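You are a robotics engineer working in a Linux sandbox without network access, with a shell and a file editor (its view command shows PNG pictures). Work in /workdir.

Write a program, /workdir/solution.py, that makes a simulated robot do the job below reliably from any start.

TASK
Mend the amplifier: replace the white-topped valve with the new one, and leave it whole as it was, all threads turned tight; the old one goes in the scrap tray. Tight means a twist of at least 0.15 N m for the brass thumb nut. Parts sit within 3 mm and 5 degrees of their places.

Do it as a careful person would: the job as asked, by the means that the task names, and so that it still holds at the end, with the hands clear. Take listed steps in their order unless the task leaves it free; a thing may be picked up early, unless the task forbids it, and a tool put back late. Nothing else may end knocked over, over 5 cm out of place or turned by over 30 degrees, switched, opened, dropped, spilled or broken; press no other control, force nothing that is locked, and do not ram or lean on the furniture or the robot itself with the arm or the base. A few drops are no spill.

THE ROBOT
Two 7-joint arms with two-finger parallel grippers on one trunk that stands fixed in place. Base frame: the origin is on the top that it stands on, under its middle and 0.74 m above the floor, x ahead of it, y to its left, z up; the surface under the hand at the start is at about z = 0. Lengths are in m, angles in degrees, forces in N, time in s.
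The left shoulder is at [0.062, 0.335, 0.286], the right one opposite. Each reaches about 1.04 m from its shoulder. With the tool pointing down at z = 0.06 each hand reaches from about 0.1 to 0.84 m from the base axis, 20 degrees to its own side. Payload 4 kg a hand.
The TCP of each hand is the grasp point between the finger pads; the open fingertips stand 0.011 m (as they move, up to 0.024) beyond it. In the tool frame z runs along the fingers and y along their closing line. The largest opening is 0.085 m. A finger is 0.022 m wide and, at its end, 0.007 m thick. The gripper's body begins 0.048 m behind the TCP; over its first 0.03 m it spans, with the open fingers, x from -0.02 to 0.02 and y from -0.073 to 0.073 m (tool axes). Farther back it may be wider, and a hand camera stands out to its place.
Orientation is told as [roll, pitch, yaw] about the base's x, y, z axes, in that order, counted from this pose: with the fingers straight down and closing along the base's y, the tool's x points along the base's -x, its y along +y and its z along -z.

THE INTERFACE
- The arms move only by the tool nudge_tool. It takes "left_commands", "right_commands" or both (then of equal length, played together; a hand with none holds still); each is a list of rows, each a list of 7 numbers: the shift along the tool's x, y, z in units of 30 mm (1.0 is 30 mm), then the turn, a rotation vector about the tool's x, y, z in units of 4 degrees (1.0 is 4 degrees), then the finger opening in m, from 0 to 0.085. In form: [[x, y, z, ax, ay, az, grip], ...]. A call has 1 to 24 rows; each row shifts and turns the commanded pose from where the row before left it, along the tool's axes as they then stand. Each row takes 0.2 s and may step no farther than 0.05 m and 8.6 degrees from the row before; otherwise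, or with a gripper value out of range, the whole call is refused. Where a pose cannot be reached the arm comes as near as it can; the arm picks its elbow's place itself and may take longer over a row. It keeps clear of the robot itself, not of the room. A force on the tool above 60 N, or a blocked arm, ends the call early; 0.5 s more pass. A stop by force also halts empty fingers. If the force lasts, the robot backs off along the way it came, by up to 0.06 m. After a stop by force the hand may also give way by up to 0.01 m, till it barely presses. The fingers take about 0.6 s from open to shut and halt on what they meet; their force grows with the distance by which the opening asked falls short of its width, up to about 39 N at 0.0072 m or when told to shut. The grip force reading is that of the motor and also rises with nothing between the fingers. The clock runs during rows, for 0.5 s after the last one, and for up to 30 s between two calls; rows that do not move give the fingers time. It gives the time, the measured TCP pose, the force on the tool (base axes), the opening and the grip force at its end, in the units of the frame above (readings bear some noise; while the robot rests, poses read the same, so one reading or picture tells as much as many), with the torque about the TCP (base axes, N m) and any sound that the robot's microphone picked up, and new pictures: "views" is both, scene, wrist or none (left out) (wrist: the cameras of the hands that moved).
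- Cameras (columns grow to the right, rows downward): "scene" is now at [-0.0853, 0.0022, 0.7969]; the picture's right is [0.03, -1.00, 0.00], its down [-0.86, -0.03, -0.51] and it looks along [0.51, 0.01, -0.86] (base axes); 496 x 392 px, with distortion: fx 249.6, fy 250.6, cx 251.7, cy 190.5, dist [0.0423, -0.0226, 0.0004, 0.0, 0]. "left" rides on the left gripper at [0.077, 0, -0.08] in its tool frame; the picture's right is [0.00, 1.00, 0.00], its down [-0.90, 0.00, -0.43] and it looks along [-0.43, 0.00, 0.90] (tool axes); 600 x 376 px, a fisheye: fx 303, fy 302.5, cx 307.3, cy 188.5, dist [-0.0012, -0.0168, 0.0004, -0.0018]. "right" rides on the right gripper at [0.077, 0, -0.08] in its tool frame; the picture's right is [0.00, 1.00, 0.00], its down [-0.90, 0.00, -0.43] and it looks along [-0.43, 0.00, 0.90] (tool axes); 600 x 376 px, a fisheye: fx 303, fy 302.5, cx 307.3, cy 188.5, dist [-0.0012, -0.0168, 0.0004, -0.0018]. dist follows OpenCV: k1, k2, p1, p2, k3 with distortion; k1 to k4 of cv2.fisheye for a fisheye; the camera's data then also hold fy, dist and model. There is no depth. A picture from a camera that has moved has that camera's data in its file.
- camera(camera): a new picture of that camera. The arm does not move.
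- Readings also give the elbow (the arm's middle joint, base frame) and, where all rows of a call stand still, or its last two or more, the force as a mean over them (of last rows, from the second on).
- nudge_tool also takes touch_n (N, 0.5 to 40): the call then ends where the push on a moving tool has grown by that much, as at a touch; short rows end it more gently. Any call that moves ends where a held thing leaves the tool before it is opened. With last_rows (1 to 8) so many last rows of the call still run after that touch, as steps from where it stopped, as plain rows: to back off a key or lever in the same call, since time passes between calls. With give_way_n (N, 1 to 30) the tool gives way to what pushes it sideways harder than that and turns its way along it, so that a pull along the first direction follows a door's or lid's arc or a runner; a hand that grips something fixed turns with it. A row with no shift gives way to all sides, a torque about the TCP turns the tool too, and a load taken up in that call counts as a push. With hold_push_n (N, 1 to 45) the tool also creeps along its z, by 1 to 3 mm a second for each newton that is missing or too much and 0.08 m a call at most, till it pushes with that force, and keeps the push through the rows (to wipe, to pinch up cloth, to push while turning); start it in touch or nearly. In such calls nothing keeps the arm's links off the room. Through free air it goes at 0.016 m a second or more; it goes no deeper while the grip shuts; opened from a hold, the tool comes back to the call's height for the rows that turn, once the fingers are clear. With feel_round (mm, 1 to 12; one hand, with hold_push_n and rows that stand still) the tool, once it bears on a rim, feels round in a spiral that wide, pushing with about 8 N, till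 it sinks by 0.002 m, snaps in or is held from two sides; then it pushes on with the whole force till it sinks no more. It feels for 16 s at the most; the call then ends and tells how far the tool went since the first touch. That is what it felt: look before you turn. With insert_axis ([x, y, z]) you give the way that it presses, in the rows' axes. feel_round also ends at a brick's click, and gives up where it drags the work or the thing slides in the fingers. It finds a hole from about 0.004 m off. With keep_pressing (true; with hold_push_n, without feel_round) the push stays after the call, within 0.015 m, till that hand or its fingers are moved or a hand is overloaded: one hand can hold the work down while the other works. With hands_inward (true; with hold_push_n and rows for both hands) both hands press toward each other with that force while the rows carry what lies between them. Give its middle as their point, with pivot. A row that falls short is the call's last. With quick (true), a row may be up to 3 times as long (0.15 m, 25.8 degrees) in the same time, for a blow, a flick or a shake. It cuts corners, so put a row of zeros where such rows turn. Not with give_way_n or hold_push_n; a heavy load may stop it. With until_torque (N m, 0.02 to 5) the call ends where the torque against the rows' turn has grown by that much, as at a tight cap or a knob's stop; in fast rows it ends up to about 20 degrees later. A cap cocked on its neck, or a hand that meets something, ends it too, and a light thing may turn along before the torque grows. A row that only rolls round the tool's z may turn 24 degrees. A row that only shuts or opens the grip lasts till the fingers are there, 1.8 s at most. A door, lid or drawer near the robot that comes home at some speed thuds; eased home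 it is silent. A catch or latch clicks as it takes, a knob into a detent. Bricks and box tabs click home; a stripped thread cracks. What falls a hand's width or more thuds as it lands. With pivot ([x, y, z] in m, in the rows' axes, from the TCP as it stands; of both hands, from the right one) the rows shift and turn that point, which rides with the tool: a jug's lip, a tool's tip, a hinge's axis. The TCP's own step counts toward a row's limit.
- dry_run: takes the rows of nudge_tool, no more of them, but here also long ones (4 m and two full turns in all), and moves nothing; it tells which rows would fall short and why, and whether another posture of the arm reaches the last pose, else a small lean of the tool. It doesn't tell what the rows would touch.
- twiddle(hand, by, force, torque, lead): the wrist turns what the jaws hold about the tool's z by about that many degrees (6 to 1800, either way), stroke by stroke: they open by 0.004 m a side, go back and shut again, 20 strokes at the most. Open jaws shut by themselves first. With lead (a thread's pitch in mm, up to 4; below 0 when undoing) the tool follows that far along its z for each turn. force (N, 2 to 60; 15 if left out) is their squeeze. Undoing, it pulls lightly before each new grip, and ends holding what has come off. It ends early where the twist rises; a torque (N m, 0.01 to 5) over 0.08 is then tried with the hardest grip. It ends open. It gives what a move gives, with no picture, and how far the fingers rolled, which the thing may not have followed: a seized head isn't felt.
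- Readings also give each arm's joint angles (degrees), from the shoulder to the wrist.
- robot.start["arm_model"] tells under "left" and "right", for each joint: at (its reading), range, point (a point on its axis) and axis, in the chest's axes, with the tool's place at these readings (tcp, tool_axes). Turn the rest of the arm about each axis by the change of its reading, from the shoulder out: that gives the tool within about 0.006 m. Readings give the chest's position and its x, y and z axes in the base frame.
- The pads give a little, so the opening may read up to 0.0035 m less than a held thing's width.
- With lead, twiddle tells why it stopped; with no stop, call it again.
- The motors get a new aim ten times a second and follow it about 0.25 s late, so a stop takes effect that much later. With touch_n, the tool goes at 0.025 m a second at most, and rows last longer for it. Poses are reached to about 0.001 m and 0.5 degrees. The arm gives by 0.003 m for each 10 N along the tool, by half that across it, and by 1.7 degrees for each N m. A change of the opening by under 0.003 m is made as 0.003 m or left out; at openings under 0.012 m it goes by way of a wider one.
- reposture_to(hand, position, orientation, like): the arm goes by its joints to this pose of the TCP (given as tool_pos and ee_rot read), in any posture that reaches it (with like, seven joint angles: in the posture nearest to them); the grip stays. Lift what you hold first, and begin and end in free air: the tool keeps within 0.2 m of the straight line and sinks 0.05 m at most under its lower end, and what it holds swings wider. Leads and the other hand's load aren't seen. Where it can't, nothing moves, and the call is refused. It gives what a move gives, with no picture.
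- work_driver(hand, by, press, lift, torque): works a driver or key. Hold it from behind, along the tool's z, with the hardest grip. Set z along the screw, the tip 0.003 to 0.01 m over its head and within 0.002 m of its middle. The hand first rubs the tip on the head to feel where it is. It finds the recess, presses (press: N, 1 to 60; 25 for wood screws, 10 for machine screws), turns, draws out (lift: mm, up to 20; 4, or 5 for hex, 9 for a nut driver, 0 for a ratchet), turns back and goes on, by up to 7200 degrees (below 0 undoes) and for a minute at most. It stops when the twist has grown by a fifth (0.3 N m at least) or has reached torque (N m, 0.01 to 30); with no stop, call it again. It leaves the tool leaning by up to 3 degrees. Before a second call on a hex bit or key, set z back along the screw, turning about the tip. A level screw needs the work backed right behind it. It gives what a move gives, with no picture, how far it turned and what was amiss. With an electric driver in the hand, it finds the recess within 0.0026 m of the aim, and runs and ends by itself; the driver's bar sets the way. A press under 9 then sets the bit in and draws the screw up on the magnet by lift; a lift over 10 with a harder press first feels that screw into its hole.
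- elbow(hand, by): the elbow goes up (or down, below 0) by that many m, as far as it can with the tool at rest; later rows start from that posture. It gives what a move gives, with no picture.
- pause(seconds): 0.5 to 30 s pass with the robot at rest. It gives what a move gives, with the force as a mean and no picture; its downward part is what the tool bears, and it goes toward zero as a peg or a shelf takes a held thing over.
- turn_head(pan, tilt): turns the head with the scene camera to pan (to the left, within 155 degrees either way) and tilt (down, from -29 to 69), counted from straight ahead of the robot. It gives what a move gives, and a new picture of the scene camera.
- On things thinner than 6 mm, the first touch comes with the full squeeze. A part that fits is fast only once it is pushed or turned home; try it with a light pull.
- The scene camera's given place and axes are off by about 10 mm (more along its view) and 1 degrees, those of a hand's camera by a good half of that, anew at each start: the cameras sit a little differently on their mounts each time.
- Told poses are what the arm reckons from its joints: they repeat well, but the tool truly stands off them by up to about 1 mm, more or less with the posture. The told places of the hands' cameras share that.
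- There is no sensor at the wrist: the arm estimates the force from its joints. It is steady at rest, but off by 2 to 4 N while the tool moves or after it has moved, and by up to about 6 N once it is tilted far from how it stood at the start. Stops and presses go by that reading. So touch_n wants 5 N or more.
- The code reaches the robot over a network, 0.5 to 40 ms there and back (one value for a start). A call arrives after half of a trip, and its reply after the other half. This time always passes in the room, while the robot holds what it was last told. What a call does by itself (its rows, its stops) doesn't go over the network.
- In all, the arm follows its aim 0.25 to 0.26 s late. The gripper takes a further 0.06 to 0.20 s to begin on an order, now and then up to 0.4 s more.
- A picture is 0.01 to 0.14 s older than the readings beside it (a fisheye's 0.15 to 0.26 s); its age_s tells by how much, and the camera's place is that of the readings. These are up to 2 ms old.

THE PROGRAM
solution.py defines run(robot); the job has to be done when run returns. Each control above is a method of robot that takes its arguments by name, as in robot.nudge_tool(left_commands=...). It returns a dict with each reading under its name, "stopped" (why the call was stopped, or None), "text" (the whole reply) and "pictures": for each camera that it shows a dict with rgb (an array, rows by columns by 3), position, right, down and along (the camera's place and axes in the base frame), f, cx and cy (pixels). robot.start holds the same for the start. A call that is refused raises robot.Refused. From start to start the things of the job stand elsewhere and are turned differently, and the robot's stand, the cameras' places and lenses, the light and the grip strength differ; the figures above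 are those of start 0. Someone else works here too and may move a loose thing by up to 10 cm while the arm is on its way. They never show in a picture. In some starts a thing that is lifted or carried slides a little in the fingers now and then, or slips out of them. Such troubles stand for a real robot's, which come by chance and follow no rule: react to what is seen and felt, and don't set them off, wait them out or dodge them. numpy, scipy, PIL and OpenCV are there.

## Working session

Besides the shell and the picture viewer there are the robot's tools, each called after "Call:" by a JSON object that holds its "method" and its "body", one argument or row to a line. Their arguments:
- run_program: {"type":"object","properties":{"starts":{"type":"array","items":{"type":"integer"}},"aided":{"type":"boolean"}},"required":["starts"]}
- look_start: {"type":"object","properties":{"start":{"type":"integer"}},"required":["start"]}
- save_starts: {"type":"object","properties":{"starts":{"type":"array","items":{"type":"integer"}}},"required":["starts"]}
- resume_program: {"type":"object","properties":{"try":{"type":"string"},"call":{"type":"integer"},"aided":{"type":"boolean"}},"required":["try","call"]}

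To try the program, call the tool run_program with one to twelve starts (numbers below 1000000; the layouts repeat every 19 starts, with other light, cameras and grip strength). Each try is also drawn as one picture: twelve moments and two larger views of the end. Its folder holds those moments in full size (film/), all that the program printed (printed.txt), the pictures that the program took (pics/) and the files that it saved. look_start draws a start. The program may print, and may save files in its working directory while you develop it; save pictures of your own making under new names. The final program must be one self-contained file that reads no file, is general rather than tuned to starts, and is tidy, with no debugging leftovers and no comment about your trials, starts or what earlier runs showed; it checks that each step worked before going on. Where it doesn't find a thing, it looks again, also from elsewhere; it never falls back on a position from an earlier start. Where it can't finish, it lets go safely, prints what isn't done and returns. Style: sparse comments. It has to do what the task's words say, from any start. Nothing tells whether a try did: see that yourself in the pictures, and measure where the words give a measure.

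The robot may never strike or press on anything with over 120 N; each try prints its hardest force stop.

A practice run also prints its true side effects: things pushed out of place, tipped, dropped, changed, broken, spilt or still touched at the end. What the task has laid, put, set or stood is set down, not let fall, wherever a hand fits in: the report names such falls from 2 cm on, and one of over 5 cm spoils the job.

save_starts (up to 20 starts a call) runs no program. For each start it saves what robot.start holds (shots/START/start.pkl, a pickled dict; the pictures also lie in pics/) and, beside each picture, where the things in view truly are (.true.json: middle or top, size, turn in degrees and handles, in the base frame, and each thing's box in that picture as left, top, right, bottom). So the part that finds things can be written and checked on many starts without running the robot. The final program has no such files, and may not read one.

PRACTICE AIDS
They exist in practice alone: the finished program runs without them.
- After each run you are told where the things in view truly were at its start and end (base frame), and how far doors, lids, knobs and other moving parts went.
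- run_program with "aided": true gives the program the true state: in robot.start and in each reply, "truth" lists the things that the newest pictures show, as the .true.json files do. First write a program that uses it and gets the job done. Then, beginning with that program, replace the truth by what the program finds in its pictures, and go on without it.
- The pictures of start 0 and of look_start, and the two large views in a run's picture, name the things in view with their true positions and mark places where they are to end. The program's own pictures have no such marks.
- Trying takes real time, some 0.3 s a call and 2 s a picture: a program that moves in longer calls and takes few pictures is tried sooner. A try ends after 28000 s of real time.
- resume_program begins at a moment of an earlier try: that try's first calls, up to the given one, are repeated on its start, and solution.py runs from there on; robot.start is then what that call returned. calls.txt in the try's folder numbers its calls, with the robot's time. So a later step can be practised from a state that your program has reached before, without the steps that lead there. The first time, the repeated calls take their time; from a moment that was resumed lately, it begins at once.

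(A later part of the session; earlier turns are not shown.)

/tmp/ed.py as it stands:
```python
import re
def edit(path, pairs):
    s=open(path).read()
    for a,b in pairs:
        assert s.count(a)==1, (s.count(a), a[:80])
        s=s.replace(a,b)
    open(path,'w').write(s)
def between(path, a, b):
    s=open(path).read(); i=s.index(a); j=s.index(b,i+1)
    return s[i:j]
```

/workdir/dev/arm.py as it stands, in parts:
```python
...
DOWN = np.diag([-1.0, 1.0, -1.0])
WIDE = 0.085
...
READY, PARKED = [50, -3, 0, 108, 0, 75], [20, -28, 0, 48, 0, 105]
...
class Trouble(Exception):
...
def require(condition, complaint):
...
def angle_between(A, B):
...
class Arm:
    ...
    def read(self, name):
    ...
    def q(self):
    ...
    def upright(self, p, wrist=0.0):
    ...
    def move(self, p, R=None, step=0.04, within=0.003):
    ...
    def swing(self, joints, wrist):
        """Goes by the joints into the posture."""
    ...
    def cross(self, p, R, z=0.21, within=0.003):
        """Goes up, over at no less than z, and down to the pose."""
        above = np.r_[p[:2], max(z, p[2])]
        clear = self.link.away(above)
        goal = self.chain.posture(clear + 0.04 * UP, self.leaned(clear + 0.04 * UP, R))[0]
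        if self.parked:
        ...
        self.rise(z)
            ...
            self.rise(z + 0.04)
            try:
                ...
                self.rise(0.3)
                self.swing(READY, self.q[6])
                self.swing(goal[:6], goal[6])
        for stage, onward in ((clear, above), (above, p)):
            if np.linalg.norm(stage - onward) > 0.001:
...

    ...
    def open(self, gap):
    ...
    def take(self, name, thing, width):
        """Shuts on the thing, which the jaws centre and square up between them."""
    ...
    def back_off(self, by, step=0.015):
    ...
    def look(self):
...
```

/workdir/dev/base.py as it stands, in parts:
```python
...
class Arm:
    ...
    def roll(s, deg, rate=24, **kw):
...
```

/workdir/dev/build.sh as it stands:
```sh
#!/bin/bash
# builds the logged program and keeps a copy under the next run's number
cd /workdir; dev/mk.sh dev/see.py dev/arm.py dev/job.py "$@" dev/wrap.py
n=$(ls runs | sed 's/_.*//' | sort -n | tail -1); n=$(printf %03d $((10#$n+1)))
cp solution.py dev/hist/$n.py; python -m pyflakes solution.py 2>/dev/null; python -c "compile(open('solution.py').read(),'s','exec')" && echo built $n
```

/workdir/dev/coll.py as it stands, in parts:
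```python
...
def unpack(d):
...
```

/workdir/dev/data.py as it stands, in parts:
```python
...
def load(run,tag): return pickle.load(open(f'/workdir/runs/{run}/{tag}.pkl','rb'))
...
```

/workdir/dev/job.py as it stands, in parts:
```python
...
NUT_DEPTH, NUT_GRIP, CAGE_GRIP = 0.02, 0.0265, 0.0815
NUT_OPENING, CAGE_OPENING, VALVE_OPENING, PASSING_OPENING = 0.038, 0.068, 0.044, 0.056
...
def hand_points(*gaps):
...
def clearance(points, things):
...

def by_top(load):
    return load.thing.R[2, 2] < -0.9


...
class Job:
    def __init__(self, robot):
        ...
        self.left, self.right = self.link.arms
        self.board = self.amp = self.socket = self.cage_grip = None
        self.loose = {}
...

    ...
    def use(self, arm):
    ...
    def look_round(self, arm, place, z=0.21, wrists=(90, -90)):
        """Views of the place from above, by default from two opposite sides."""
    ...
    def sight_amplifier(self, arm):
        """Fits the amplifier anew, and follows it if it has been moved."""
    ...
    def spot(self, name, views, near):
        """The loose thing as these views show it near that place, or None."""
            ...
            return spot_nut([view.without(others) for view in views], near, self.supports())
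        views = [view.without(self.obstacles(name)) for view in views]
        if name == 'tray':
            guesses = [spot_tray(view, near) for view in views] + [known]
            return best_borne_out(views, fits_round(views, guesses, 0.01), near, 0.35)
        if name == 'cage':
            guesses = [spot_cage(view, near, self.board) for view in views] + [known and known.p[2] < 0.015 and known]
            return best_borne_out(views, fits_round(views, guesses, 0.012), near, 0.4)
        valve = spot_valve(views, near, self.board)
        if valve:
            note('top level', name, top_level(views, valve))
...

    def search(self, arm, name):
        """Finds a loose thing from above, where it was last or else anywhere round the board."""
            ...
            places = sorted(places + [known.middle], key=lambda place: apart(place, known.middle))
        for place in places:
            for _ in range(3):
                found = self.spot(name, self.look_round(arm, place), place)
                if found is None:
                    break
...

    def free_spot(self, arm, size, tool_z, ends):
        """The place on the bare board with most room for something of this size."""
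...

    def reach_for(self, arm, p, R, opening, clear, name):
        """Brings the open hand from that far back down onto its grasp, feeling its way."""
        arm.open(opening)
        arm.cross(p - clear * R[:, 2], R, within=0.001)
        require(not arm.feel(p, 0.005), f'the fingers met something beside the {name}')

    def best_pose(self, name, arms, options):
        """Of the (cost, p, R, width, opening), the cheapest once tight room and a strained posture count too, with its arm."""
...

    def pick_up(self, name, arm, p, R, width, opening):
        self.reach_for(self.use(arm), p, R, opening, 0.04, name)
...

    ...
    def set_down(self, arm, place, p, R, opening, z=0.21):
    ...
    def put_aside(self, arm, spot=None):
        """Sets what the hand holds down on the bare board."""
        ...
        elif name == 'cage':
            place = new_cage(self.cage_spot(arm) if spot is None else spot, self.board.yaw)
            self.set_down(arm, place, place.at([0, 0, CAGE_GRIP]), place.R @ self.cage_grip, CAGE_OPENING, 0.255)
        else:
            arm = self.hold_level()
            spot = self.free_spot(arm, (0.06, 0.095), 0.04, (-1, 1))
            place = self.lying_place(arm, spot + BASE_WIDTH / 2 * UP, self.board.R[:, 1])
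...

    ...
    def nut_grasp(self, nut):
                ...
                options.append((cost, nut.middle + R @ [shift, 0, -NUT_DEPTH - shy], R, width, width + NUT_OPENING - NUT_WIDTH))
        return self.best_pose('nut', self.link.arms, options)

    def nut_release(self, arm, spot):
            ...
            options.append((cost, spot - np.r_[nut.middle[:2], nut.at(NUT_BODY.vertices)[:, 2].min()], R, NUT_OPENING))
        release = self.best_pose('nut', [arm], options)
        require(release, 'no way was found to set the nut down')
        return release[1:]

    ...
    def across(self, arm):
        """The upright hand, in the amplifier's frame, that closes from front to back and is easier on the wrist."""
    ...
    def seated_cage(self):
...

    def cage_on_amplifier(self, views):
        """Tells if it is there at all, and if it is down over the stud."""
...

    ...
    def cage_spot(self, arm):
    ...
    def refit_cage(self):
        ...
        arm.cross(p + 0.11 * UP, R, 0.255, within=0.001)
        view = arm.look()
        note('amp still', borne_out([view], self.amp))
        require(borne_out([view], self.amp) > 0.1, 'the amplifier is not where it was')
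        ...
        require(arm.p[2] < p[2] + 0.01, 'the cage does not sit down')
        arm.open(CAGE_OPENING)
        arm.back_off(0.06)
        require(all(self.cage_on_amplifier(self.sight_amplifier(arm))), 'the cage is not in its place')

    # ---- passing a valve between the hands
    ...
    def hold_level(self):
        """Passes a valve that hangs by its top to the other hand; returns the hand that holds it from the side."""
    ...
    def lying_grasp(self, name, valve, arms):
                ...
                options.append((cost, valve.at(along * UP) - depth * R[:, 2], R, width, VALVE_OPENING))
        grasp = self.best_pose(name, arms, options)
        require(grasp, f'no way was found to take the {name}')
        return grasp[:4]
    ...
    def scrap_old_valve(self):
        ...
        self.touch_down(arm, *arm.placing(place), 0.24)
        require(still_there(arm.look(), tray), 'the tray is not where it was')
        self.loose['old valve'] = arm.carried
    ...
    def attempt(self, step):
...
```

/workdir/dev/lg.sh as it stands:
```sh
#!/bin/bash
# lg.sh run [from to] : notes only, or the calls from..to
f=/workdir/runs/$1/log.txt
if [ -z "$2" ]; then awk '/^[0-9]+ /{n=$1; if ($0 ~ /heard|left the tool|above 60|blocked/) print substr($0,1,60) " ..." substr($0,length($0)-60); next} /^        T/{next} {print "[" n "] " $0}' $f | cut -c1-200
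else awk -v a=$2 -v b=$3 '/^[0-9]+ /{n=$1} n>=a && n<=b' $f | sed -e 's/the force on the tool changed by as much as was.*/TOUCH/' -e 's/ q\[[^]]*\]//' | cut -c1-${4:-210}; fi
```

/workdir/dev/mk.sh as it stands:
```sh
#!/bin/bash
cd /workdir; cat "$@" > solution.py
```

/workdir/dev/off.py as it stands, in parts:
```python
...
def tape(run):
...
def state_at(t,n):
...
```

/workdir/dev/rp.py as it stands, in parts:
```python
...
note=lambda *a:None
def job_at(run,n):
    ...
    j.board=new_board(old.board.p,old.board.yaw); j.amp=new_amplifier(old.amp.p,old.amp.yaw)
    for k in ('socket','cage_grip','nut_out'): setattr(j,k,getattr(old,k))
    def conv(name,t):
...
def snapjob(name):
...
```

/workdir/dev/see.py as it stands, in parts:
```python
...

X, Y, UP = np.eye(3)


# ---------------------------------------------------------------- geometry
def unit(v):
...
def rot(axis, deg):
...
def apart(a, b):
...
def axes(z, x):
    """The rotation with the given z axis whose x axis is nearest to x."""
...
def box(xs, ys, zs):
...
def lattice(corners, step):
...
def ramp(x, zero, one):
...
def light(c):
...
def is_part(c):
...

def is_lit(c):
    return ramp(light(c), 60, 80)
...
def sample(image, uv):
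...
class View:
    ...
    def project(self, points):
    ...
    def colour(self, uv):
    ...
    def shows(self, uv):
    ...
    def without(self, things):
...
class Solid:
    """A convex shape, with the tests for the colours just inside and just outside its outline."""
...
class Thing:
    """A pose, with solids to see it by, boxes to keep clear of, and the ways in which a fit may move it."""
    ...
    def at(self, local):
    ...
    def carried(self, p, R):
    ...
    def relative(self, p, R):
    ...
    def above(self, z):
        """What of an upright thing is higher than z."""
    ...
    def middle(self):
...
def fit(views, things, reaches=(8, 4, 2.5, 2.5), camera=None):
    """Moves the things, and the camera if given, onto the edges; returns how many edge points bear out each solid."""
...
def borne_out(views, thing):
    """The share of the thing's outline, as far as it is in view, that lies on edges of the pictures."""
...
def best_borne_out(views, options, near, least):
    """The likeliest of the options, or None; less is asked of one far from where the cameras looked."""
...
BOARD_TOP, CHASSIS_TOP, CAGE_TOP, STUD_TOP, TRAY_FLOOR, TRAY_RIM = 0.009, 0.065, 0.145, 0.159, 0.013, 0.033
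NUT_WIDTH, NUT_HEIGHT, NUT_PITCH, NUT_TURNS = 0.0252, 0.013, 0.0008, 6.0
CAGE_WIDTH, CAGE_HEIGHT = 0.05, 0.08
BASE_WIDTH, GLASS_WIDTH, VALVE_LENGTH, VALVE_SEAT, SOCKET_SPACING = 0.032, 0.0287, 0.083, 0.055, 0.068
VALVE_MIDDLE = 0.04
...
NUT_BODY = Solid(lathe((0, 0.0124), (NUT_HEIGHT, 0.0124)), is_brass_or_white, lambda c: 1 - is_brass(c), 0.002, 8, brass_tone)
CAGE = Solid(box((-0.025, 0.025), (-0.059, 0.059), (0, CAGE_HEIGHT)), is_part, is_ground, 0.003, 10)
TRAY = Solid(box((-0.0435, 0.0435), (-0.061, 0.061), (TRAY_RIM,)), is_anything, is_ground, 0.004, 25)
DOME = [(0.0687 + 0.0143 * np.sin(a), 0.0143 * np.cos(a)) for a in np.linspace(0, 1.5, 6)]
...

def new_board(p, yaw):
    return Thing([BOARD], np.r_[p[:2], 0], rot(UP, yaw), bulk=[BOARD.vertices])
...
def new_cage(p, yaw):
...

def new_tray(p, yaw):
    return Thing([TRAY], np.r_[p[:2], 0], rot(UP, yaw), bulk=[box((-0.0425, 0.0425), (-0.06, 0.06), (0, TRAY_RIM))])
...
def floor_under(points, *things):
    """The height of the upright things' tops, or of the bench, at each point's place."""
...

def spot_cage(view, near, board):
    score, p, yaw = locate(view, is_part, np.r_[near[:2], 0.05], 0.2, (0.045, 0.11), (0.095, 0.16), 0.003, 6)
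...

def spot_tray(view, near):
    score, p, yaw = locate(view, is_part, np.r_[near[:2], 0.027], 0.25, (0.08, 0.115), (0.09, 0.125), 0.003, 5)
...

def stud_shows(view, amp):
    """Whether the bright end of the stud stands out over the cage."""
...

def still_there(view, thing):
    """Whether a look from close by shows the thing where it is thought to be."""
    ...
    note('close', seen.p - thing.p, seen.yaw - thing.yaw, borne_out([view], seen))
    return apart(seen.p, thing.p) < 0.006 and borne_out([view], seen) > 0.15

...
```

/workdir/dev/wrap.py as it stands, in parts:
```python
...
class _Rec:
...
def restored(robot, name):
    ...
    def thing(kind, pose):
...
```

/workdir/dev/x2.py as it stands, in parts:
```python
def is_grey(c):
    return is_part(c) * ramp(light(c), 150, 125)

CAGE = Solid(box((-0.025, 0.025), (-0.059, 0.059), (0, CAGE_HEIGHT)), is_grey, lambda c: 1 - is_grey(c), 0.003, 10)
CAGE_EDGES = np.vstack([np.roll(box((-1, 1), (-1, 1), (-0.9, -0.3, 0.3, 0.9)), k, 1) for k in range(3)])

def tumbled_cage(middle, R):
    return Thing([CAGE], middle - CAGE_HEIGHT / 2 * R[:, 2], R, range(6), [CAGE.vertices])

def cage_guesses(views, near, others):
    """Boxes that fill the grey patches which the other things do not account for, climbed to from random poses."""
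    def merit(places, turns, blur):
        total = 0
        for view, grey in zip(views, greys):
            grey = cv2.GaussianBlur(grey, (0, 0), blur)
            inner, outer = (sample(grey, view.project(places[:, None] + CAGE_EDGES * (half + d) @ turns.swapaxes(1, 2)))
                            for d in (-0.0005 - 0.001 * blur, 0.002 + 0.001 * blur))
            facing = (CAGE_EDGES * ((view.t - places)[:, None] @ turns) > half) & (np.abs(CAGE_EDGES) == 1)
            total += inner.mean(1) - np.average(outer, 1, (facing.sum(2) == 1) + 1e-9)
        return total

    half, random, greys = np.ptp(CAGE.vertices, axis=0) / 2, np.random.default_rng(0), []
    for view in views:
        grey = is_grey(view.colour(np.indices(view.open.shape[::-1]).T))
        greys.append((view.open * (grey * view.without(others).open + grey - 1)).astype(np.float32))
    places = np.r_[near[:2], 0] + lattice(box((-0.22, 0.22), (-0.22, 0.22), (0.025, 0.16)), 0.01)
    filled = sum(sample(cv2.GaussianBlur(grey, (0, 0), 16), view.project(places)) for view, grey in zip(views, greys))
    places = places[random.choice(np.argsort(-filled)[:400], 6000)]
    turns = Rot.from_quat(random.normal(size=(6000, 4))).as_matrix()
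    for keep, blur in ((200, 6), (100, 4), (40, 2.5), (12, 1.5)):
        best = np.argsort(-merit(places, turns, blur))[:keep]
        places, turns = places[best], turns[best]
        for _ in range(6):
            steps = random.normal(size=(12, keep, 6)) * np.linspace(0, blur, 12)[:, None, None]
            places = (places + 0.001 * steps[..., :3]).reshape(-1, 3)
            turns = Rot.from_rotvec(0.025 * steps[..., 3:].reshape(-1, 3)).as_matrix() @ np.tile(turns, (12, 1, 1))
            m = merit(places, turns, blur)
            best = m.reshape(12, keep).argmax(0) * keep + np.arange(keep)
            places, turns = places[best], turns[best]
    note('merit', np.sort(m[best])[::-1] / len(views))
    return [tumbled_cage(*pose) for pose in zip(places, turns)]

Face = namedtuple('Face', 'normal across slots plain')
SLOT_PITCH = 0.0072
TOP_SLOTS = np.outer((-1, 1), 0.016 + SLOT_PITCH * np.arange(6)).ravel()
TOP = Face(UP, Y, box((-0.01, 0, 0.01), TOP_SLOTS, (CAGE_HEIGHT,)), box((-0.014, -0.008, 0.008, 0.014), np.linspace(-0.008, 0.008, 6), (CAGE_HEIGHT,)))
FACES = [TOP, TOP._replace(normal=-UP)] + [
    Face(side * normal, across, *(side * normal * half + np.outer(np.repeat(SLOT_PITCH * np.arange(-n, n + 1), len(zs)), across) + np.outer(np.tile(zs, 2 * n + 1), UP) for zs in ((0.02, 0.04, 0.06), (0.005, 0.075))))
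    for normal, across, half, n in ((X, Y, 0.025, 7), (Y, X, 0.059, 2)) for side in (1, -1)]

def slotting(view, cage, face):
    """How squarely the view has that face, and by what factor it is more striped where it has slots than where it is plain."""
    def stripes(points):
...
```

```bash
cd /workdir && cp dev/see.py dev/hist/see_053.py && cp dev/job.py dev/hist/job_053.py && cp dev/arm.py dev/hist/arm_053.py && cat > /tmp/e1.py <<'EOF'
exec(open('/tmp/ed.py').read())
S='/workdir/dev/see.py'
edit(S,[
("X, Y, UP = np.eye(3)\n","X, Y, UP = np.eye(3)\nRANDOM = np.random.default_rng(0)\n"),
("def is_lit(c):","def is_grey(c):\n    return is_part(c) * ramp(light(c), 150, 125)\n\n\ndef is_lit(c):"),
("CAGE_WIDTH, CAGE_HEIGHT = 0.05, 0.08\n","CAGE_WIDTH, CAGE_LENGTH, CAGE_HEIGHT, SLOT_PITCH = 0.05, 0.118, 0.08, 0.0072\nCAGE_HALF = np.array([CAGE_WIDTH, CAGE_LENGTH, CAGE_HEIGHT]) / 2\n"),
("CAGE = Solid(box((-0.025, 0.025), (-0.059, 0.059), (0, CAGE_HEIGHT)), is_part, is_ground, 0.003, 10)\n",
 "CAGE = Solid(box((-1, 1), (-1, 1), (0, 2)) * CAGE_HALF, is_grey, lambda c: 1 - is_grey(c), 0.003, 10)\nLID = Solid(CAGE.vertices[1::2], is_grey, is_anything, 0.003, 10)\n"),
("def new_board(p, yaw):", '''Face = namedtuple('Face', 'normal across slots plain')
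LID_FACE = Face(UP, Y, box((-0.01, 0, 0.01), np.outer((-1, 1), 0.016 + SLOT_PITCH * np.arange(6)).ravel(), (CAGE_HEIGHT,)),
                box((-0.014, -0.008, 0.008, 0.014), np.linspace(-0.008, 0.008, 6), (CAGE_HEIGHT,)))
CAGE_FACES = [LID_FACE, LID_FACE._replace(normal=-UP)] + [
    Face(R[:, 0], R[:, 1], *(box((out,), SLOT_PITCH * np.arange(-n, n + 1), zs) @ R.T for zs in ((0.02, 0.04, 0.06), (0.005, 0.075))))
    for R, out, n in zip(Rot.from_rotvec(np.outer((0, 90, 180, 270), UP), degrees=True).as_matrix(), [*CAGE_HALF[:2]] * 2, (7, 2) * 2)]
CAGE_EDGES = np.vstack([np.roll(box((-1, 1), (-1, 1), (-0.9, -0.3, 0.3, 0.9)), k, 1) for k in range(3)])


def new_board(p, yaw):'''),
("def new_tray(p, yaw):", '''def tumbled_cage(middle, R):
    return Thing([CAGE], middle - CAGE_HEIGHT / 2 * R[:, 2], R, range(6), [CAGE.vertices])


def new_tray(p, yaw):'''),
(between(S,"def spot_cage(view, near, board):","def spot_tray("), '''def cage_guesses(views, near, others):
    """Boxes that fill the grey patches which the other things do not account for, climbed to from random poses."""
    def merit(places, turns, blur):
        total = 0
        for view, grey in zip(views, greys):
            grey = cv2.GaussianBlur(grey, (0, 0), blur)
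            inner, outer = (sample(grey, view.project(places[:, None] + CAGE_EDGES * (CAGE_HALF + d) @ turns.swapaxes(1, 2)))
                            for d in (-0.0005 - 0.001 * blur, 0.002 + 0.001 * blur))
            facing = (CAGE_EDGES * ((view.t - places)[:, None] @ turns) > CAGE_HALF) & (np.abs(CAGE_EDGES) == 1)
            total += inner.mean(1) - np.average(outer, 1, (facing.sum(2) == 1) + 1e-9)
        return total

    greys = []
    for view in views:
        grey = is_grey(view.colour(np.indices(view.open.shape[::-1]).T))
        greys.append((view.open * (grey * view.without(others).open + grey - 1)).astype(np.float32))
    places = np.r_[near[:2], 0] + lattice(box((-0.22, 0.22), (-0.22, 0.22), (0.025, 0.16)), 0.01)
    filled = sum(sample(cv2.GaussianBlur(grey, (0, 0), 16), view.project(places)) for view, grey in zip(views, greys))
    places = places[RANDOM.choice(np.argsort(-filled)[:400], 6000)]
    turns = Rot.from_quat(RANDOM.normal(size=(6000, 4))).as_matrix()
    for keep, blur in ((200, 6), (100, 4), (40, 2.5), (12, 1.5)):
        best = np.argsort(-merit(places, turns, blur))[:keep]
        places, turns = places[best], turns[best]
        for _ in range(6):
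            steps = RANDOM.normal(size=(12, keep, 6)) * np.linspace(0, blur, 12)[:, None, None]
            places = (places + 0.001 * steps[..., :3]).reshape(-1, 3)
            turns = Rot.from_rotvec(0.025 * steps[..., 3:].reshape(-1, 3)).as_matrix() @ np.tile(turns, (12, 1, 1))
            best = merit(places, turns, blur).reshape(12, keep).argmax(0) * keep + np.arange(keep)
            places, turns = places[best], turns[best]
    return [tumbled_cage(*pose) for pose in zip(places, turns)]


def slotting(view, cage, face):
    """How squarely the view has that face, and how much more striped it is where it has slots than where it is plain."""
    def stripes(points):
        uv = view.project(cage.at(points[:, None] + np.outer((-0.5, 0, 0.5), SLOT_PITCH * face.across)))
        return np.mean(np.abs(light(view.colour(uv)) @ [0.5, -1, 0.5]) * view.shows(uv).all(1)) + 2

    facing = unit(view.t - cage.at(face.slots.mean(0))) @ cage.R @ face.normal
    return max(facing, 0), np.log(stripes(face.slots) / stripes(face.plain))


def spot_cage(views, near, known, others, board):
    """However it lies: its slots tell it from other grey things, and its lid from its open side."""
    def lid_shows(cage):
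        seen = [slotting(view, cage, LID_FACE) for view in views]
        return sum(facing * (excess - 0.7) for facing, excess in seen) + 0.15 * cage.R[:, 2] @ known.R[:, 2]

    def slotted(cage):
        return max(np.prod(slotting(view, cage, face)) for view in views for face in CAGE_FACES)

    options = []
    for guess in cage_guesses(views, near, others) + [tumbled_cage(known.middle, known.R)]:
        fit(views, [guess], (5, 3, 2.5))
        options.append(max((tumbled_cage(guess.middle, guess.R @ rot(X, turn)) for turn in (0, 180)), key=lid_shows))
    cage = max(options, key=lambda cage: borne_out(views, cage) + 0.2 * slotted(cage))
    note('cage', cage.middle, cage.R[:, 2], cage.yaw, borne_out(views, cage), slotted(cage), lid_shows(cage))
    floor = floor_under(cage.middle[None], board)[0]
    if cage.R[2, 2] > 0.998 and abs(cage.p[2] - floor) < 0.004:
        cage = new_cage(np.r_[cage.middle[:2], floor], cage.yaw)
        fit(views, [cage], (3, 2.5))
    return best_borne_out(views, [cage], near, 0.35) if slotted(cage) > 1.2 else None


def is_seated(views, cage):
    """Whether the rim of the cage's lid shows at this place."""
    lid = Thing([LID], cage.p, cage.R, (0, 1, 2, 5))
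    fit(views, [lid], (5, 3, 2.5))
    note('lid', lid.p - cage.p, lid.yaw - cage.yaw, borne_out(views, lid))
    return borne_out(views, lid) > 0.45 and np.linalg.norm(lid.p - cage.p) < 0.006


'''),
(between(S,"def stud_shows(view, amp):","def still_there("), ''),
("def still_there(view, thing):","def still_there(view, thing, within=0.006):"),
("apart(seen.p, thing.p) < 0.006 and","apart(seen.p, thing.p) < within and"),
])
J='/workdir/dev/job.py'
edit(J,[
("self.board = self.amp = self.socket = self.cage_grip = None","self.board = self.amp = self.socket = self.stand = None"),
('''        views = [view.without(self.obstacles(name)) for view in views]
''','''        if name == 'cage':
            others = [thing.above(CHASSIS_TOP) if thing is self.amp else thing for thing in self.obstacles(name)]
            return spot_cage(views, near, known, others, self.board)
        views = [view.without(self.obstacles(name)) for view in views]
'''),
(between(J,"        if name == 'cage':\n            guesses = [spot_cage","        valve = spot_valve"),''),
('''        for place in places:
            for _ in range(3):
                found = self.spot(name, self.look_round(arm, place), place)
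''','''        looks = (0.27, (135, 45, -45, -135)) if name == 'cage' else ()
        for place in places:
            for _ in range(3):
                found = self.spot(name, self.look_round(arm, place, *looks), place)
'''),
("def reach_for(self, arm, p, R, opening, clear, name):","def reach_for(self, arm, p, R, opening, clear, name, z=0.21):"),
("arm.cross(p - clear * R[:, 2], R, within=0.001)","arm.cross(p - clear * R[:, 2], R, z, within=0.001)"),
(between(J,"    def best_pose(","    def pick_up("),'''    def best_pose(self, name, arms, options, onward=None):
        """Of the (cost, p, R, *gaps), the cheapest once tight room, a strained posture and the onward cost count too."""
        obstacles, least, best = self.obstacles(name), np.inf, None
        for cost, p, R, *gaps in sorted(options, key=lambda option: option[0]):
            if cost >= least:
                break
            hand = p + hand_points(*gaps) @ R.T
            if (hand[:, 2] < floor_under(hand, self.board)).any():
                continue
            low = hand[:, 2] < p[2] + 0.025
            room = min(clearance(hand[low], obstacles) / 0.004, clearance(hand[~low], obstacles) / 0.012, 1)
            for arm in arms if room > 0 else ():
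                ease = min(arm.ease(p, R), arm.ease(p - 0.04 * R[:, 2], R))
                total = cost + 5 * (1 - room) ** 2 + 2 * (1 - ease) + 0.3 * arm.parked if ease > 0 else np.inf
                if onward and total < least:
                    total += onward(arm, p, R, *gaps)
                if total < least:
                    least, best = total, (arm, p, R, *gaps)
        return best, least

'''),
("        return self.best_pose('nut', self.link.arms, options)\n","        return self.best_pose('nut', self.link.arms, options)[0]\n"),
("        release = self.best_pose('nut', [arm], options)\n","        release = self.best_pose('nut', [arm], options)[0]\n"),
("        grasp = self.best_pose(name, arms, options)\n","        grasp = self.best_pose(name, arms, options)[0]\n"),
(between(J,"            place = new_cage(self.cage_spot(arm)","        else:\n            arm = self.hold_level()"),
'''            release = self.cage_release(arm, arm.load.thing, arm.R, arm.load.width)[0]
            require(release, 'no way was found to set the cage down')
            _, p, R, opening = release
            note('release', arm.side, p, R[:, 2], arm.load.thing.carried(p, R).R[2])
            self.set_down(arm, arm.load.thing.carried(p, R), p, R, opening, carrying_height(arm.load))
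'''),
(between(J,"    def cage_on_amplifier(","        view = arm.look()\n        note('amp still'"),'''    def top_grasp(self, cage):
        """The left hand's pose on the middle of the lid, or None unless the cage stands upright and free."""
        if cage.R[2, 2] < 1 or clearance(cage.at(lattice(CAGE.vertices, 0.01)), self.obstacles('cage')) < -0.005:
            return None
        turns = [cage.R @ rot(UP, yaw) @ DOWN for yaw in (90, -90)]
        options = [(angle_between(R, self.amp.R @ self.across(self.left)) / 400, cage.at(CAGE_GRIP * UP), R, CAGE_WIDTH, CAGE_OPENING)
                   for R in turns]
        return self.best_pose('cage', [self.left], options)[0]

    def cage_release(self, arm, held, turn, width):
        """How the hand, so turned, best sets the cage on its stand: upright if it can, or else on end, a quarter turn short."""
        options = []
        for rest in Rot.create_group('O').as_matrix():
            place = tumbled_cage(self.stand + np.abs(rest[2]) @ CAGE_HALF * UP, self.board.R @ rest)
            R = place.R @ held.R.T
            cost = (0 if rest[2, 2] > 0.5 else 5 if abs(rest[2, 1]) > 0.5 else 10) + 2 * abs(rest[0, 1])
            if R[2, 2] < -0.2:
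                options.append((cost + 2 * (1 + R[2, 2]) + angle_between(turn, R) / 400, place.p - R @ held.p, R, min(width + 0.018, WIDE)))
        return self.best_pose('cage', [arm], options)

    def righting_grasp(self, cage):
        """The grasp on an edge or a corner, across the cage's width or its height, that brings it nearest to upright."""
        def onward(arm, p, R, width, _):
            return self.cage_release(arm, cage.relative(p, R), R, width)[1]

        options = []
        for closing, width, shy in ((X, CAGE_WIDTH, 0.0105), (UP, CAGE_HEIGHT, 0.003)):
            sides = [side for side in box(*[(-1, 0, 1)] * 3) if side @ closing == 0 and side @ side > closing[2]]
            for side, sign, angle in itertools.product(sides, (1, -1), range(0, 360, 15)):
                R = cage.R @ rot(closing, angle) @ axes(Y, sign * np.cross(closing, Y))
                p = cage.middle + cage.R @ (side * (CAGE_HALF - 0.009)) - shy * R[:, 2]
                if R[2, 2] < -0.4 and unit(cage.R @ side) @ R[:, 2] < -0.65:
                    options.append((2 * (1 + R[2, 2]) + abs(side[1]) + 2 * closing[2], p, R, width, WIDE))
        grasp, cost = self.best_pose('cage', self.link.arms, options, onward)
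        note('righting', cost, grasp and (grasp[0].side, grasp[1], grasp[2][:, 2], grasp[3]))
        require(grasp, 'no way was found to take the cage')
        return grasp

    def stand_cage(self):
        """Sets the cage down anew till it stands upright and free; returns the grasp on its lid."""
        for _ in range(7):
            if self.holder:
                self.put_aside(self.use(self.holder))
            cage = self.search(self.use(self.left), 'cage')
            grasp = self.top_grasp(cage)
            if grasp:
                return grasp
            arm, p, R, width, opening = self.righting_grasp(cage)
            self.reach_for(self.use(arm), p, R, opening, 0.06, 'cage', 0.27)
            arm.take('cage', cage, width)
            del self.loose['cage']
            studs = self.amp.at(np.vstack([lattice(part, 0.01) for part in self.amp.above(CHASSIS_TOP).bulk]))
            arm.move(p + 0.09 * (cage.R[:, 2] if cage.R[2, 2] > 0.3 and clearance(studs, [cage]) < -0.008 else UP), step=0.008, within=0.02)
        raise Trouble('the cage could not be stood upright')

    def remove_cage(self):
        if 'cage' not in self.loose and not self.holder:
            arm = self.use(self.left)
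            self.stand = self.free_spot(arm, (CAGE_WIDTH, CAGE_LENGTH), 0.09, (1, -1))
            views, cage = self.sight_amplifier(arm), self.seated_cage()
            require(is_seated(views, cage), 'the cage was not found on the amplifier')
            self.reach_for(arm, cage.at(CAGE_GRIP * UP), self.amp.R @ self.across(arm), CAGE_OPENING, 0.05, 'cage')
            arm.take('cage', cage, CAGE_WIDTH)
            arm.back_off(0.02, 0.005)
            arm.back_off(0.09, 0.012)
        self.stand_cage()

    def refit_cage(self):
        grasp, arm = self.stand_cage(), self.left
        self.sight_amplifier(arm)
        self.pick_up('cage', *grasp)
        arm.back_off(0.02, 0.005)
        arm.back_off(0.09, 0.012)
        p, R = self.amp.at([0, 0, CHASSIS_TOP + CAGE_GRIP]), self.amp.R @ self.across(arm)
        arm.cross(p + 0.11 * UP, R, 0.255, within=0.001)
'''),
('''        arm.open(CAGE_OPENING)
        arm.back_off(0.06)
        require(all(self.cage_on_amplifier(self.sight_amplifier(arm))), 'the cage is not in its place')
''','''        self.loose['cage'] = arm.carried
        arm.open(CAGE_OPENING)
        arm.back_off(0.06)
        require(is_seated(self.sight_amplifier(arm), self.seated_cage()), 'the cage is not in its place')
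        del self.loose['cage']
'''),
("require(still_there(arm.look(), tray), 'the tray","require(still_there(arm.look(), tray, 0.012), 'the tray"),
("def by_top(load):", '''def carrying_height(load):
    """High enough for the load to pass the stud, even while it is turned over."""
    return 0.255 if load.thing.R[2, 2] < -0.99 else 0.3


def by_top(load):'''),
])
EOF
python /tmp/e1.py && sed -i "s/('socket','cage_grip','nut_out')/('socket','stand','nut_out')/" dev/rp.py dev/snap.py && sed -i "s/setattr(j,k,getattr(old,k))/setattr(j,k,getattr(old,k,None))/" dev/rp.py && cat dev/off.py && dev/lg.sh 052_start119 | grep -n -i -B2 -A3 refused
```

```text
import sys,pickle,cv2,numpy as np
sys.path.insert(0,'/workdir/dev')
from mont import mont
np.set_printoptions(precision=4,suppress=True,linewidth=200)
note=print
for _f in ('see','arm','job'): exec(compile(open(f'/workdir/dev/{_f}.py').read(),_f+'.py','exec'))
def tape(run):
    out=[]
    with open(f'/workdir/runs/{run}/tape.pkl','rb') as f:
        try:
            while 1: out.append(pickle.load(f))
        except EOFError: pass
    return out
class End(BaseException): pass
class Fake:
    class Refused(Exception): pass
    def __init__(s,run,upto=10**9):
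        s.t=tape(run); s.start=s.t[0]; s.n=0; s.upto=upto
    def __getattr__(s,name):
        def call(**kw):
            s.n+=1
            if s.n>=len(s.t) or s.n>s.upto: raise End
            if s.t[s.n][0]!=name: print('mismatch',s.n,name,s.t[s.n][0]); raise End
            return s.t[s.n][2]
        return call
def state_at(t,n):
    st=dict(t[0])
    for c in t[1:n+1]: st.update(c[2])
    return st
def view_at(t,n,job,hide=True):
    side=t[n][1]['camera']; arm=getattr(job,side); keep=job.link.state
    job.link.state=state_at(t,n)
    v=View(t[n][2]['pictures'][side],arm.camera)
    if hide: v.hide_hand(arm.p,arm.R,arm.gap)
    job.link.state=keep
    return v
def draw(view,things,k=3,crop=None,reach=2.5,mask=True,gamma=0.7):
    im=np.clip(view.raw*view.camera.gain,0,255); im=(255*(im/255)**gamma).astype(np.uint8)[...,::-1].copy()
    if mask: im[view.open==0]=im[view.open==0]//2+np.uint8([0,0,60])
    im=cv2.resize(im,None,fx=k,fy=k,interpolation=cv2.INTER_CUBIC)
    P=lambda q:tuple(int(x) for x in np.round((q+0.5)*k-0.5))
    for t in things:
        for s in t.solids:
            for q in view.project(t.at(s.outline((view.t-t.p)@t.R)[0])): cv2.circle(im,P(q),1,(0,0,255),-1)
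            for q in edges(view,t,s,reach)[1]: cv2.circle(im,P(q),1,(0,255,0),-1)
    if crop is not None:
        c,r=crop; x,y=P(view.project(np.array(c))); r*=k
        im=cv2.copyMakeBorder(im,r,r,r,r,0)[max(y,0):max(y,0)+2*r,max(x,0):max(x,0)+2*r]
    return im
45-[225] valve [ 0.1858 -0.2276  0.0157] -103.00765891047597
46-[225] best pose new valve 1.5 ('right', array([ 0.19  , -0.2016,  0.0331]), array([-0.0165, -0.4736, -0.8806]), np.float64(73.61342028072742), 0.032)
47:[236] TROUBLE reposture_to was refused: it found no way there; nothing moved
48-[262] ridge [ 112.4567 -117.9373]
49-[262] held [ 0.0016 -0.001   0.0662] [-0.0327  0.0218 -0.9992] -74.92848793400555 -117.93734928643022 [301, 62] [0.3305 0.0067 0.2657]
50-[262] off -46.959350890726114
```

```bash
cd /workdir && sed -i 's#self.across(self.left)) / 400#self.across(self.left)) / 100#; s#angle_between(turn, R) / 400#angle_between(turn, R) / 100#' dev/job.py && awk '/^[0-9]+ /{n=$1} n>=226 && n<=244' runs/052_start119/log.txt | cut -c1-260
```

```text
226 427.9 fit_new_valve.take_valve.take_lying_valve.move R1  [190.4,-183.3,67.5] [7.2,-27.7,-106.5] F[0.5,-2.4,-1.6] g43.9 q[50,35,-20,129,27,49,-18] 
227 428.6 take_valve.take_lying_valve.move.arrive R1  [191.6,-181.5,68.9] [6.6,-27.7,-106.2] F[-0.2,-2.9,-1.2] g43.9 q[50,35,-21,128,27,50,-17] 
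228 429.3 take_valve.take_lying_valve.move.arrive R1  [190.6,-182.9,68.8] [6.5,-27.2,-106.1] F[0.6,-2.4,-1.7] g43.9 q[49,34,-21,129,27,49,-17] 
229 431.9 fit_new_valve.take_valve.take_lying_valve.feel R10 {'touch_n': 7} [190.1,-201.7,32.6] [6.5,-27.3,-106.1] F[0.4,-1.7,-1.6] g43.9 q[51,40,-17,133,32,40,-22] 
230 433.3 take_lying_valve.take.shut.wait R1  [190.0,-201.7,32.6] [6.5,-27.3,-106.1] F[0.3,-1.8,-1.3] g32.0 q[51,40,-17,133,32,40,-22] 
        T valve [185,-227,15] -25.0 94
231 434.6 take_valve.take_lying_valve.back_off.move R4  [190.3,-183.5,68.6] [6.5,-27.2,-106.1] F[-0.3,-0.9,-1.2] g32.0 q[50,34,-21,129,27,49,-17] 
        T valve [186,-209,51] -25.0 94
232 436.5 present.cross.rise.move R7  [190.5,-183.9,239.4] [6.7,-27.3,-106.5] F[0.6,-1.5,-2.1] g32.0 q[42,11,-27,116,14,81,0] 
        T valve [186,-209,222] -25.0 94
233 437.4 present.cross.rise.move R2  [190.4,-184.2,280.2] [6.7,-27.2,-106.6] F[1.8,-1.0,-1.9] g32.0 q[41,8,-27,112,12,88,4] 
        T valve [186,-210,263] -25.0 94
235 438.2 present.cross.rise.move R1  [190.1,-184.2,299.9] [6.8,-27.2,-106.6] F[0.7,-1.2,-0.9] g32.0 q[41,6,-27,109,12,92,5] 
        T valve [186,-210,283] -25.0 94
236 440.0 fit_new_valve.present.cross.swing R {'like': '[50,-3,0,108,0,75,5]'} [239.8,-113.4,315.1] [-0.1,0.0,-125.1] F[-0.1,-0.9,-2.3] g32.0 q[48,-3,-2,108,-0,75,5] 
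        T valve [231,-125,288] -81.0 122
TROUBLE reposture_to was refused: it found no way there; nothing moved
238 442.6 recover.feel R10 {'touch_n': 12} [239.8,-113.9,345.4] [0.0,-0.1,-125.1] F[0.1,-1.4,-2.0] g32.0 q[48,-4,-2,103,-0,81,5] 
        T valve [231,-126,318] -81.0 121
239 447.5 fit_new_valve.present.cross.travel R22  [330.2,-17.9,246.4] [-178.4,-80.1,-91.7] F[0.1,1.1,-3.2] g32.0 q[-3,61,-5,137,-88,95,18] 
        T valve [330,6,265] -119.0 22
240 451.2 fit_new_valve.present.cross.swing L {'like': '[50,-3,0,108,0,75,-72]'} [239.9,113.7,314.6] [0.2,0.1,-157.7] F[1.2,-0.1,0.2] g55.9 q[44,-3,-6,108,-0,75,-72] 
241 456.5 fit_new_valve.present.cross.travel L24  [327.1,34.4,336.2] [-17.5,7.7,21.3] F[0.9,0.5,-2.0] g55.9 q[33,4,-3,100,-17,66,127] 
242 457.3 fit_new_valve.present.cross.travel L1  [330.6,31.7,337.3] [-18.9,5.2,14.2] F[-0.3,-0.5,-0.3] g55.9 q[32,4,-3,100,-17,65,135] 
243 458.0 fit_new_valve.present.pass_up.travel L1  [331.0,31.9,336.8] [-19.0,5.0,14.4] F[0.3,-0.3,-1.3] g55.9 q[32,4,-3,100,-17,65,135] 
244 458.7 present.pass_up.travel.arrive L1  [328.7,31.8,336.8] [-19.6,4.9,14.3] F[0.1,0.4,-0.7] g55.9 q[32,3,-3,101,-18,64,135] 
        T valve [330,6,265] -120.0 22
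```

```bash
cd /workdir && cat dev/coll.py; cat > dev/t41.py <<'EOF'
__name__='x'; exec(open('/workdir/dev/coll.py').read())
import time
np.set_printoptions(legacy='1.25')
note=lambda *a:None
for r,(vs,m,R) in pickle.load(open('/workdir/dev/data/drops.pkl','rb')).items():
    views=[unpack(v) for v in vs]; j=snapjob('052_start110_130'); j.loose['cage']=new_cage(np.r_[m[:2],0.17],0); j.stand=np.array([0.3766,0.2399,0.009])
    j.link.state=state_at(tape('052_start110'),130)
    t=time.time(); c=j.spot('cage',views,m); t1=time.time()-t
    j.loose['cage']=c
    print(r,((c.middle-m)*1000).round(1),c.R[2].round(2),'true',R[2].round(2),round(t1,1))
    t=time.time(); g=j.top_grasp(c)
    if g: print('   top',g[1]); continue
    try:
        arm,p,Rg,w,o=j.righting_grasp(c); rel,cost=j.cage_release(arm,c.relative(p,Rg),Rg,w)
        print('   ',arm.side,p,Rg[:,2].round(2),w,'ease',round(arm.ease(p,Rg),2),'->',rel[1],rel[2][:,2].round(2),c.relative(p,Rg).carried(rel[1],rel[2]).R[2].round(1),round(cost,1),round(time.time()-t,1))
    except Trouble as e: print('   ',e)
EOF
python dev/t41.py
```

```text
# collects (views, job state) at each call of a given Job method while replaying a run with its own program
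exec(open('/workdir/dev/rp.py').read())
def replay(run,hooks):
    src=open(f'/workdir/dev/hist/{run[:3]}.py').read()
    g={'note':lambda *a:None,'print':lambda *a:None}; exec(src.split('# ======== dev wrapper')[0],g)
    fake=Fake(run); old=g['Job'](fake)
    for name,h in hooks.items():
        def mk(name=name,h=h,f=getattr(old,name)):
            def w(*a,**k):
                r=f(*a,**k); h(old,fake,a,r); return r
            return w
        setattr(old,name,mk())
    try:
        for st in ['survey','remove_nut','remove_cage','scrap_old_valve','fit_new_valve','square_new_valve','refit_cage','refit_nut','finish','withdraw']:
            if hasattr(old,st) and not old.attempt(getattr(old,st)): break
    except End: pass
def pack(v): return dict(raw=v.raw.astype(np.uint8),told_R=v.told_R,told_t=v.told_t,f=v.f,c=v.c,dist=v.dist,fisheye=v.fisheye,open=v.open,mount=v.camera.mount.copy(),gain=v.camera.gain.copy())
def unpack(d):
    v=View.__new__(View); v.__dict__.update({k:x for k,x in d.items() if k not in('mount','gain')}); v.raw=d['raw'].astype(np.float32); v.camera=Camera(d['gain']); v.camera.mount=d['mount']; return v
def truth(fake,name):
    for n in range(fake.n,0,-1):
        for x in fake.t[n][2].get('truth') or []:
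            if name in x['name'] and 'centre' in x: return x
if __name__=='__main__':
    out=[]
    for run in sys.argv[2:]:
        def h(old,fake,a,r): out.append(dict(kind='amp',run=run,n=fake.n,views=[pack(v) for v in a[0]],amp=(old.amp.p.copy(),old.amp.yaw),true=truth(fake,'cage')))
        def h2(old,fake,a,r): out.append(dict(kind=a[0],run=run,n=fake.n,views=[pack(v) for v in a[1]],near=a[2],amp=(old.amp.p.copy(),old.amp.yaw),board=(old.board.p.copy(),old.board.yaw),
               loose={k:(t.p.copy(),t.R.copy()) for k,t in old.loose.items()},true=truth(fake,{'new valve':'valve','old valve':'white'}.get(a[0],a[0])),found=r and (r.p.copy(),r.R.copy())))
        replay(run,{'cage_on_amplifier':h,'spot':h2}); print(run,len(out),flush=True)
    pickle.dump(out,open(sys.argv[1],'wb'))
53 [ 0. -0. -0.] [-0.13 -0.1   0.99] true [-0.13 -0.1   0.99] 2.0
    left [0.2725 0.0958 0.1559] [-0.1  -0.13 -0.99] 0.05 ease 1 -> [0.3766 0.2399 0.0905] [-0. -0. -1.] [0. 0. 1.] 0.2 0.2
54 [ 0.  0. -0.] [-0.79 -0.28 -0.55] true [-0.79 -0.28 -0.55] 1.8
    left [0.2933 0.1974 0.1008] [-0.35 -0.45 -0.82] 0.08 ease 1 -> [0.3766 0.2585 0.1195] [ 0.   -0.87 -0.5 ] [ 0. -1. -0.] 6.9 0.4
55 [-0. -0.  0.] [ 0.01  1.   -0.  ] true [ 0.01  1.   -0.  ] 1.8
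    right [0.2292 0.1821 0.0977] [ 0.86  0.09 -0.5 ] 0.05 ease 1 -> [0.3766 0.2347 0.0891] [-0.    0.5  -0.87] [0. 0. 1.] 1.8 1.0
56 [ 0.  0. -0.] [ 0.    0.07 -1.  ] true [-0.   -0.07 -1.  ] 1.7
    left [0.3494 0.361  0.083 ] [ 0.05  0.44 -0.9 ] 0.05 ease 0.56 -> [0.3765 0.28   0.0733] [ 0.   -0.87 -0.5 ] [ 0.  1. -0.] 6.9 1.1
57 [ 0. -0.  0.] [ 0.01  0.06 -1.  ] true [ 0.01  0.06 -1.  ] 1.9
    left [0.368  0.373  0.0828] [ 0.09  0.44 -0.9 ] 0.05 ease 0.6 -> [0.3765 0.28   0.0733] [ 0.   -0.87 -0.5 ] [0. 1. 0.] 6.9 1.2
58 [-0.2  0.2 -1.2] [0. 0. 1.] true [-0.01 -0.    1.  ] 2.0
    left [0.377  0.2415 0.0905] [-0.  0. -1.] 0.05 ease 1 -> [0.3766 0.2399 0.0905] [-0.  0. -1.] [0. 0. 1.] 0.0 0.1
59 [ 0. -0.  0.] [-0.93  0.37 -0.  ] true [-0.93 -0.37  0.  ] 1.7
    right [0.2486 0.2127 0.0905] [ 0.62  0.   -0.79] 0.08 ease 1 -> [0.3766 0.2224 0.1206] [-0.    0.5  -0.87] [-0.  1. -0.] 6.7 0.5
60 [ 0. -0. -0.] [ 0.01 -1.    0.  ] true [ 0.01 -1.    0.  ] 1.9
    left [0.1151 0.2164 0.0664] [-0.69  0.17 -0.71] 0.05 ease 1 -> [0.3765 0.2783 0.0754] [ 0.   -0.71 -0.71] [ 0. -1. -0.] 6.6 0.8
61 [ 0. -0.  0.] [-0.95  0.18 -0.27] true [-0.95  0.18 -0.27] 2.0
    right [0.2265 0.2011 0.0855] [ 0.26  0.09 -0.96] 0.08 ease 1 -> [0.3258 0.2398 0.0529] [ 0.26  0.   -0.97] [-1.  0.  0.] 13.3 0.3
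62 [ 0. -0.  0.] [-0.11 -0.51  0.85] true [-0.11 -0.51  0.85] 1.9
    left [0.2693 0.1114 0.1697] [-0.03 -0.3  -0.95] 0.05 ease 1 -> [0.3766 0.2372 0.0901] [-0.    0.26 -0.97] [0. 0. 1.] 0.6 0.3
```

```bash
cd /workdir && cat > /tmp/e2.py <<'EOF'
exec(open('/tmp/ed.py').read())
edit('/workdir/dev/job.py',[("if cage.R[2, 2] < 1 or clearance","if cage.R[2, 2] < 0.9999 or clearance")])
edit('/workdir/dev/arm.py',[("""                self.swing(READY, self.q[6])
                self.swing(goal[:6], goal[6])
""","""                self.swing(READY, self.q[6])
""")])
EOF
python /tmp/e2.py; cat > dev/e20.py <<'EOF'

def experiment(robot):
    job = restored(robot, '052_start110_130'); arm = job.left; arm.load = None; arm.grip = 0.044
    job.stand = np.array([0.3766, 0.2399, 0.009]); job.loose['cage'] = new_cage(np.array([0.32, 0.17, 0.17]), 0)
    print(job.attempt(job.remove_cage) and job.attempt(job.refit_cage))
EOF
dev/build.sh dev/e20.py; for r in 053 054 055 056 057 058 059 060 061 062; do tail -1 runs/${r}_start110/calls.txt | cut -c1-100; done; head -3 runs/053_start110/calls.txt | cut -c1-150
```

```text
built 063
148 298.6 s camera
148 298.9 s camera
148 299.1 s camera
148 300.5 s camera
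148 300.4 s camera
148 300.3 s camera
149 300.9 s camera
149 301.6 s camera
150 307.0 s camera
150 307.8 s camera
1 1.6 s nudge_tool
2 2.8 s nudge_tool
3 5.6 s reposture_to
```

Call:
{"method": "resume_program", "body": {
  "try": "053_start110",
  "call": 148,
  "aided": true
}}

```text
start 110: the program ran to its end; ended at 440 s after 97 calls; force stops 0; side effects: none; picture: runs/063_start110/film.png
truly, at the start (base frame, m): black valve cage middle [0.271, 0.04, 0.105], turned -90.0 degrees; valve middle [0.271, 0.074, 0.097], turned -90.0 degrees; valve middle [0.305, -0.219, 0.025], turned 87.0 degrees; brass thumb nut middle [0.271, 0.04, 0.152], turned -90.0 degrees; white-topped valve middle [0.271, 0.006, 0.097], turned -90.0 degrees; scrap tray top [0.235, 0.245, 0.013], turned -90.0 degrees; amplifier leaflet middle [0.553, 0.092, 0.133], turned -91.0 degrees; valve amplifier middle [0.299, 0.04, 0.084], turned -90.0 degrees; scrap tray middle [0.235, 0.245, 0.021], turned -90.0 degrees; blue parts board middle [0.295, 0.04, 0.013], turned -90.0 degrees
truly, at the end (base frame, m): black valve cage middle [0.271, 0.04, 0.105], turned -90.0 degrees; valve middle [0.271, 0.074, 0.097], turned -90.0 degrees; valve middle [0.299, -0.218, 0.024], turned 166.0 degrees; brass thumb nut middle [0.361, -0.135, 0.016], turned -10.0 degrees; white-topped valve middle [0.271, 0.006, 0.098], turned -92.0 degrees; scrap tray top [0.235, 0.245, 0.013], turned -90.0 degrees; valve amplifier middle [0.299, 0.04, 0.084], turned -90.0 degrees; blue parts board middle [0.295, 0.04, 0.013], turned -90.0 degrees; scrap tray middle [0.235, 0.245, 0.021], turned -90.0 degrees; amplifier leaflet middle [0.553, 0.092, 0.133], turned -91.0 degrees
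True
```

Call:
{"method": "resume_program", "body": {
  "try": "054_start110",
  "call": 148,
  "aided": true
}}

```text
start 110: the program ran to its end; ended at 2520 s after 1227 calls; force stops 0; side effects: valve cage is still touched; picture: runs/064_start110/film.png
truly, at the start (base frame, m): black valve cage middle [0.271, 0.04, 0.105], turned -90.0 degrees; valve middle [0.271, 0.074, 0.097], turned -90.0 degrees; valve middle [0.305, -0.219, 0.025], turned 87.0 degrees; brass thumb nut middle [0.271, 0.04, 0.152], turned -90.0 degrees; white-topped valve middle [0.271, 0.006, 0.097], turned -90.0 degrees; scrap tray top [0.235, 0.245, 0.013], turned -90.0 degrees; amplifier leaflet middle [0.553, 0.092, 0.133], turned -91.0 degrees; valve amplifier middle [0.299, 0.04, 0.084], turned -90.0 degrees; scrap tray middle [0.235, 0.245, 0.021], turned -90.0 degrees; blue parts board middle [0.295, 0.04, 0.013], turned -90.0 degrees
truly, at the end (base frame, m): black valve cage middle [0.377, 0.239, 0.159], turned -59.0 degrees; valve middle [0.271, 0.074, 0.097], turned -90.0 degrees; valve middle [0.299, -0.219, 0.024], turned 165.0 degrees; brass thumb nut middle [0.361, -0.135, 0.016], turned -10.0 degrees; white-topped valve middle [0.271, 0.006, 0.097], turned -90.0 degrees; scrap tray top [0.235, 0.245, 0.013], turned -89.0 degrees; scrap tray middle [0.235, 0.245, 0.021], turned -89.0 degrees; valve amplifier middle [0.299, 0.04, 0.084], turned -90.0 degrees; amplifier leaflet middle [0.553, 0.092, 0.133], turned -91.0 degrees; blue parts board middle [0.295, 0.04, 0.013], turned -90.0 degrees
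remove_cage: the cage could not be stood upright
remove_cage: the cage could not be stood upright
remove_cage: the cage could not be stood upright
remove_cage: the cage could not be stood upright
remove_cage: the cage could not be stood upright
remove_cage: the cage could not be stood upright
False
```

Call:
{"method": "resume_program", "body": {
  "try": "056_start110",
  "call": 148,
  "aided": true
}}

```text
start 110: the program ran to its end; ended at 551 s after 149 calls; force stops 0; side effects: none; picture: runs/065_start110/film.png
truly, at the start (base frame, m): black valve cage middle [0.271, 0.04, 0.105], turned -90.0 degrees; valve middle [0.271, 0.074, 0.097], turned -90.0 degrees; valve middle [0.305, -0.219, 0.025], turned 87.0 degrees; brass thumb nut middle [0.271, 0.04, 0.152], turned -90.0 degrees; white-topped valve middle [0.271, 0.006, 0.097], turned -90.0 degrees; scrap tray top [0.235, 0.245, 0.013], turned -90.0 degrees; amplifier leaflet middle [0.553, 0.092, 0.133], turned -91.0 degrees; valve amplifier middle [0.299, 0.04, 0.084], turned -90.0 degrees; scrap tray middle [0.235, 0.245, 0.021], turned -90.0 degrees; blue parts board middle [0.295, 0.04, 0.013], turned -90.0 degrees
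truly, at the end (base frame, m): black valve cage middle [0.271, 0.039, 0.105], turned -90.0 degrees; valve middle [0.271, 0.074, 0.097], turned -90.0 degrees; valve middle [0.299, -0.219, 0.024], turned 166.0 degrees; brass thumb nut middle [0.361, -0.135, 0.016], turned -10.0 degrees; white-topped valve middle [0.271, 0.006, 0.097], turned -90.0 degrees; scrap tray top [0.235, 0.245, 0.013], turned -90.0 degrees; valve amplifier middle [0.299, 0.04, 0.084], turned -90.0 degrees; blue parts board middle [0.295, 0.04, 0.013], turned -90.0 degrees; scrap tray middle [0.235, 0.245, 0.021], turned -90.0 degrees; amplifier leaflet middle [0.553, 0.092, 0.133], turned -91.0 degrees
True
```

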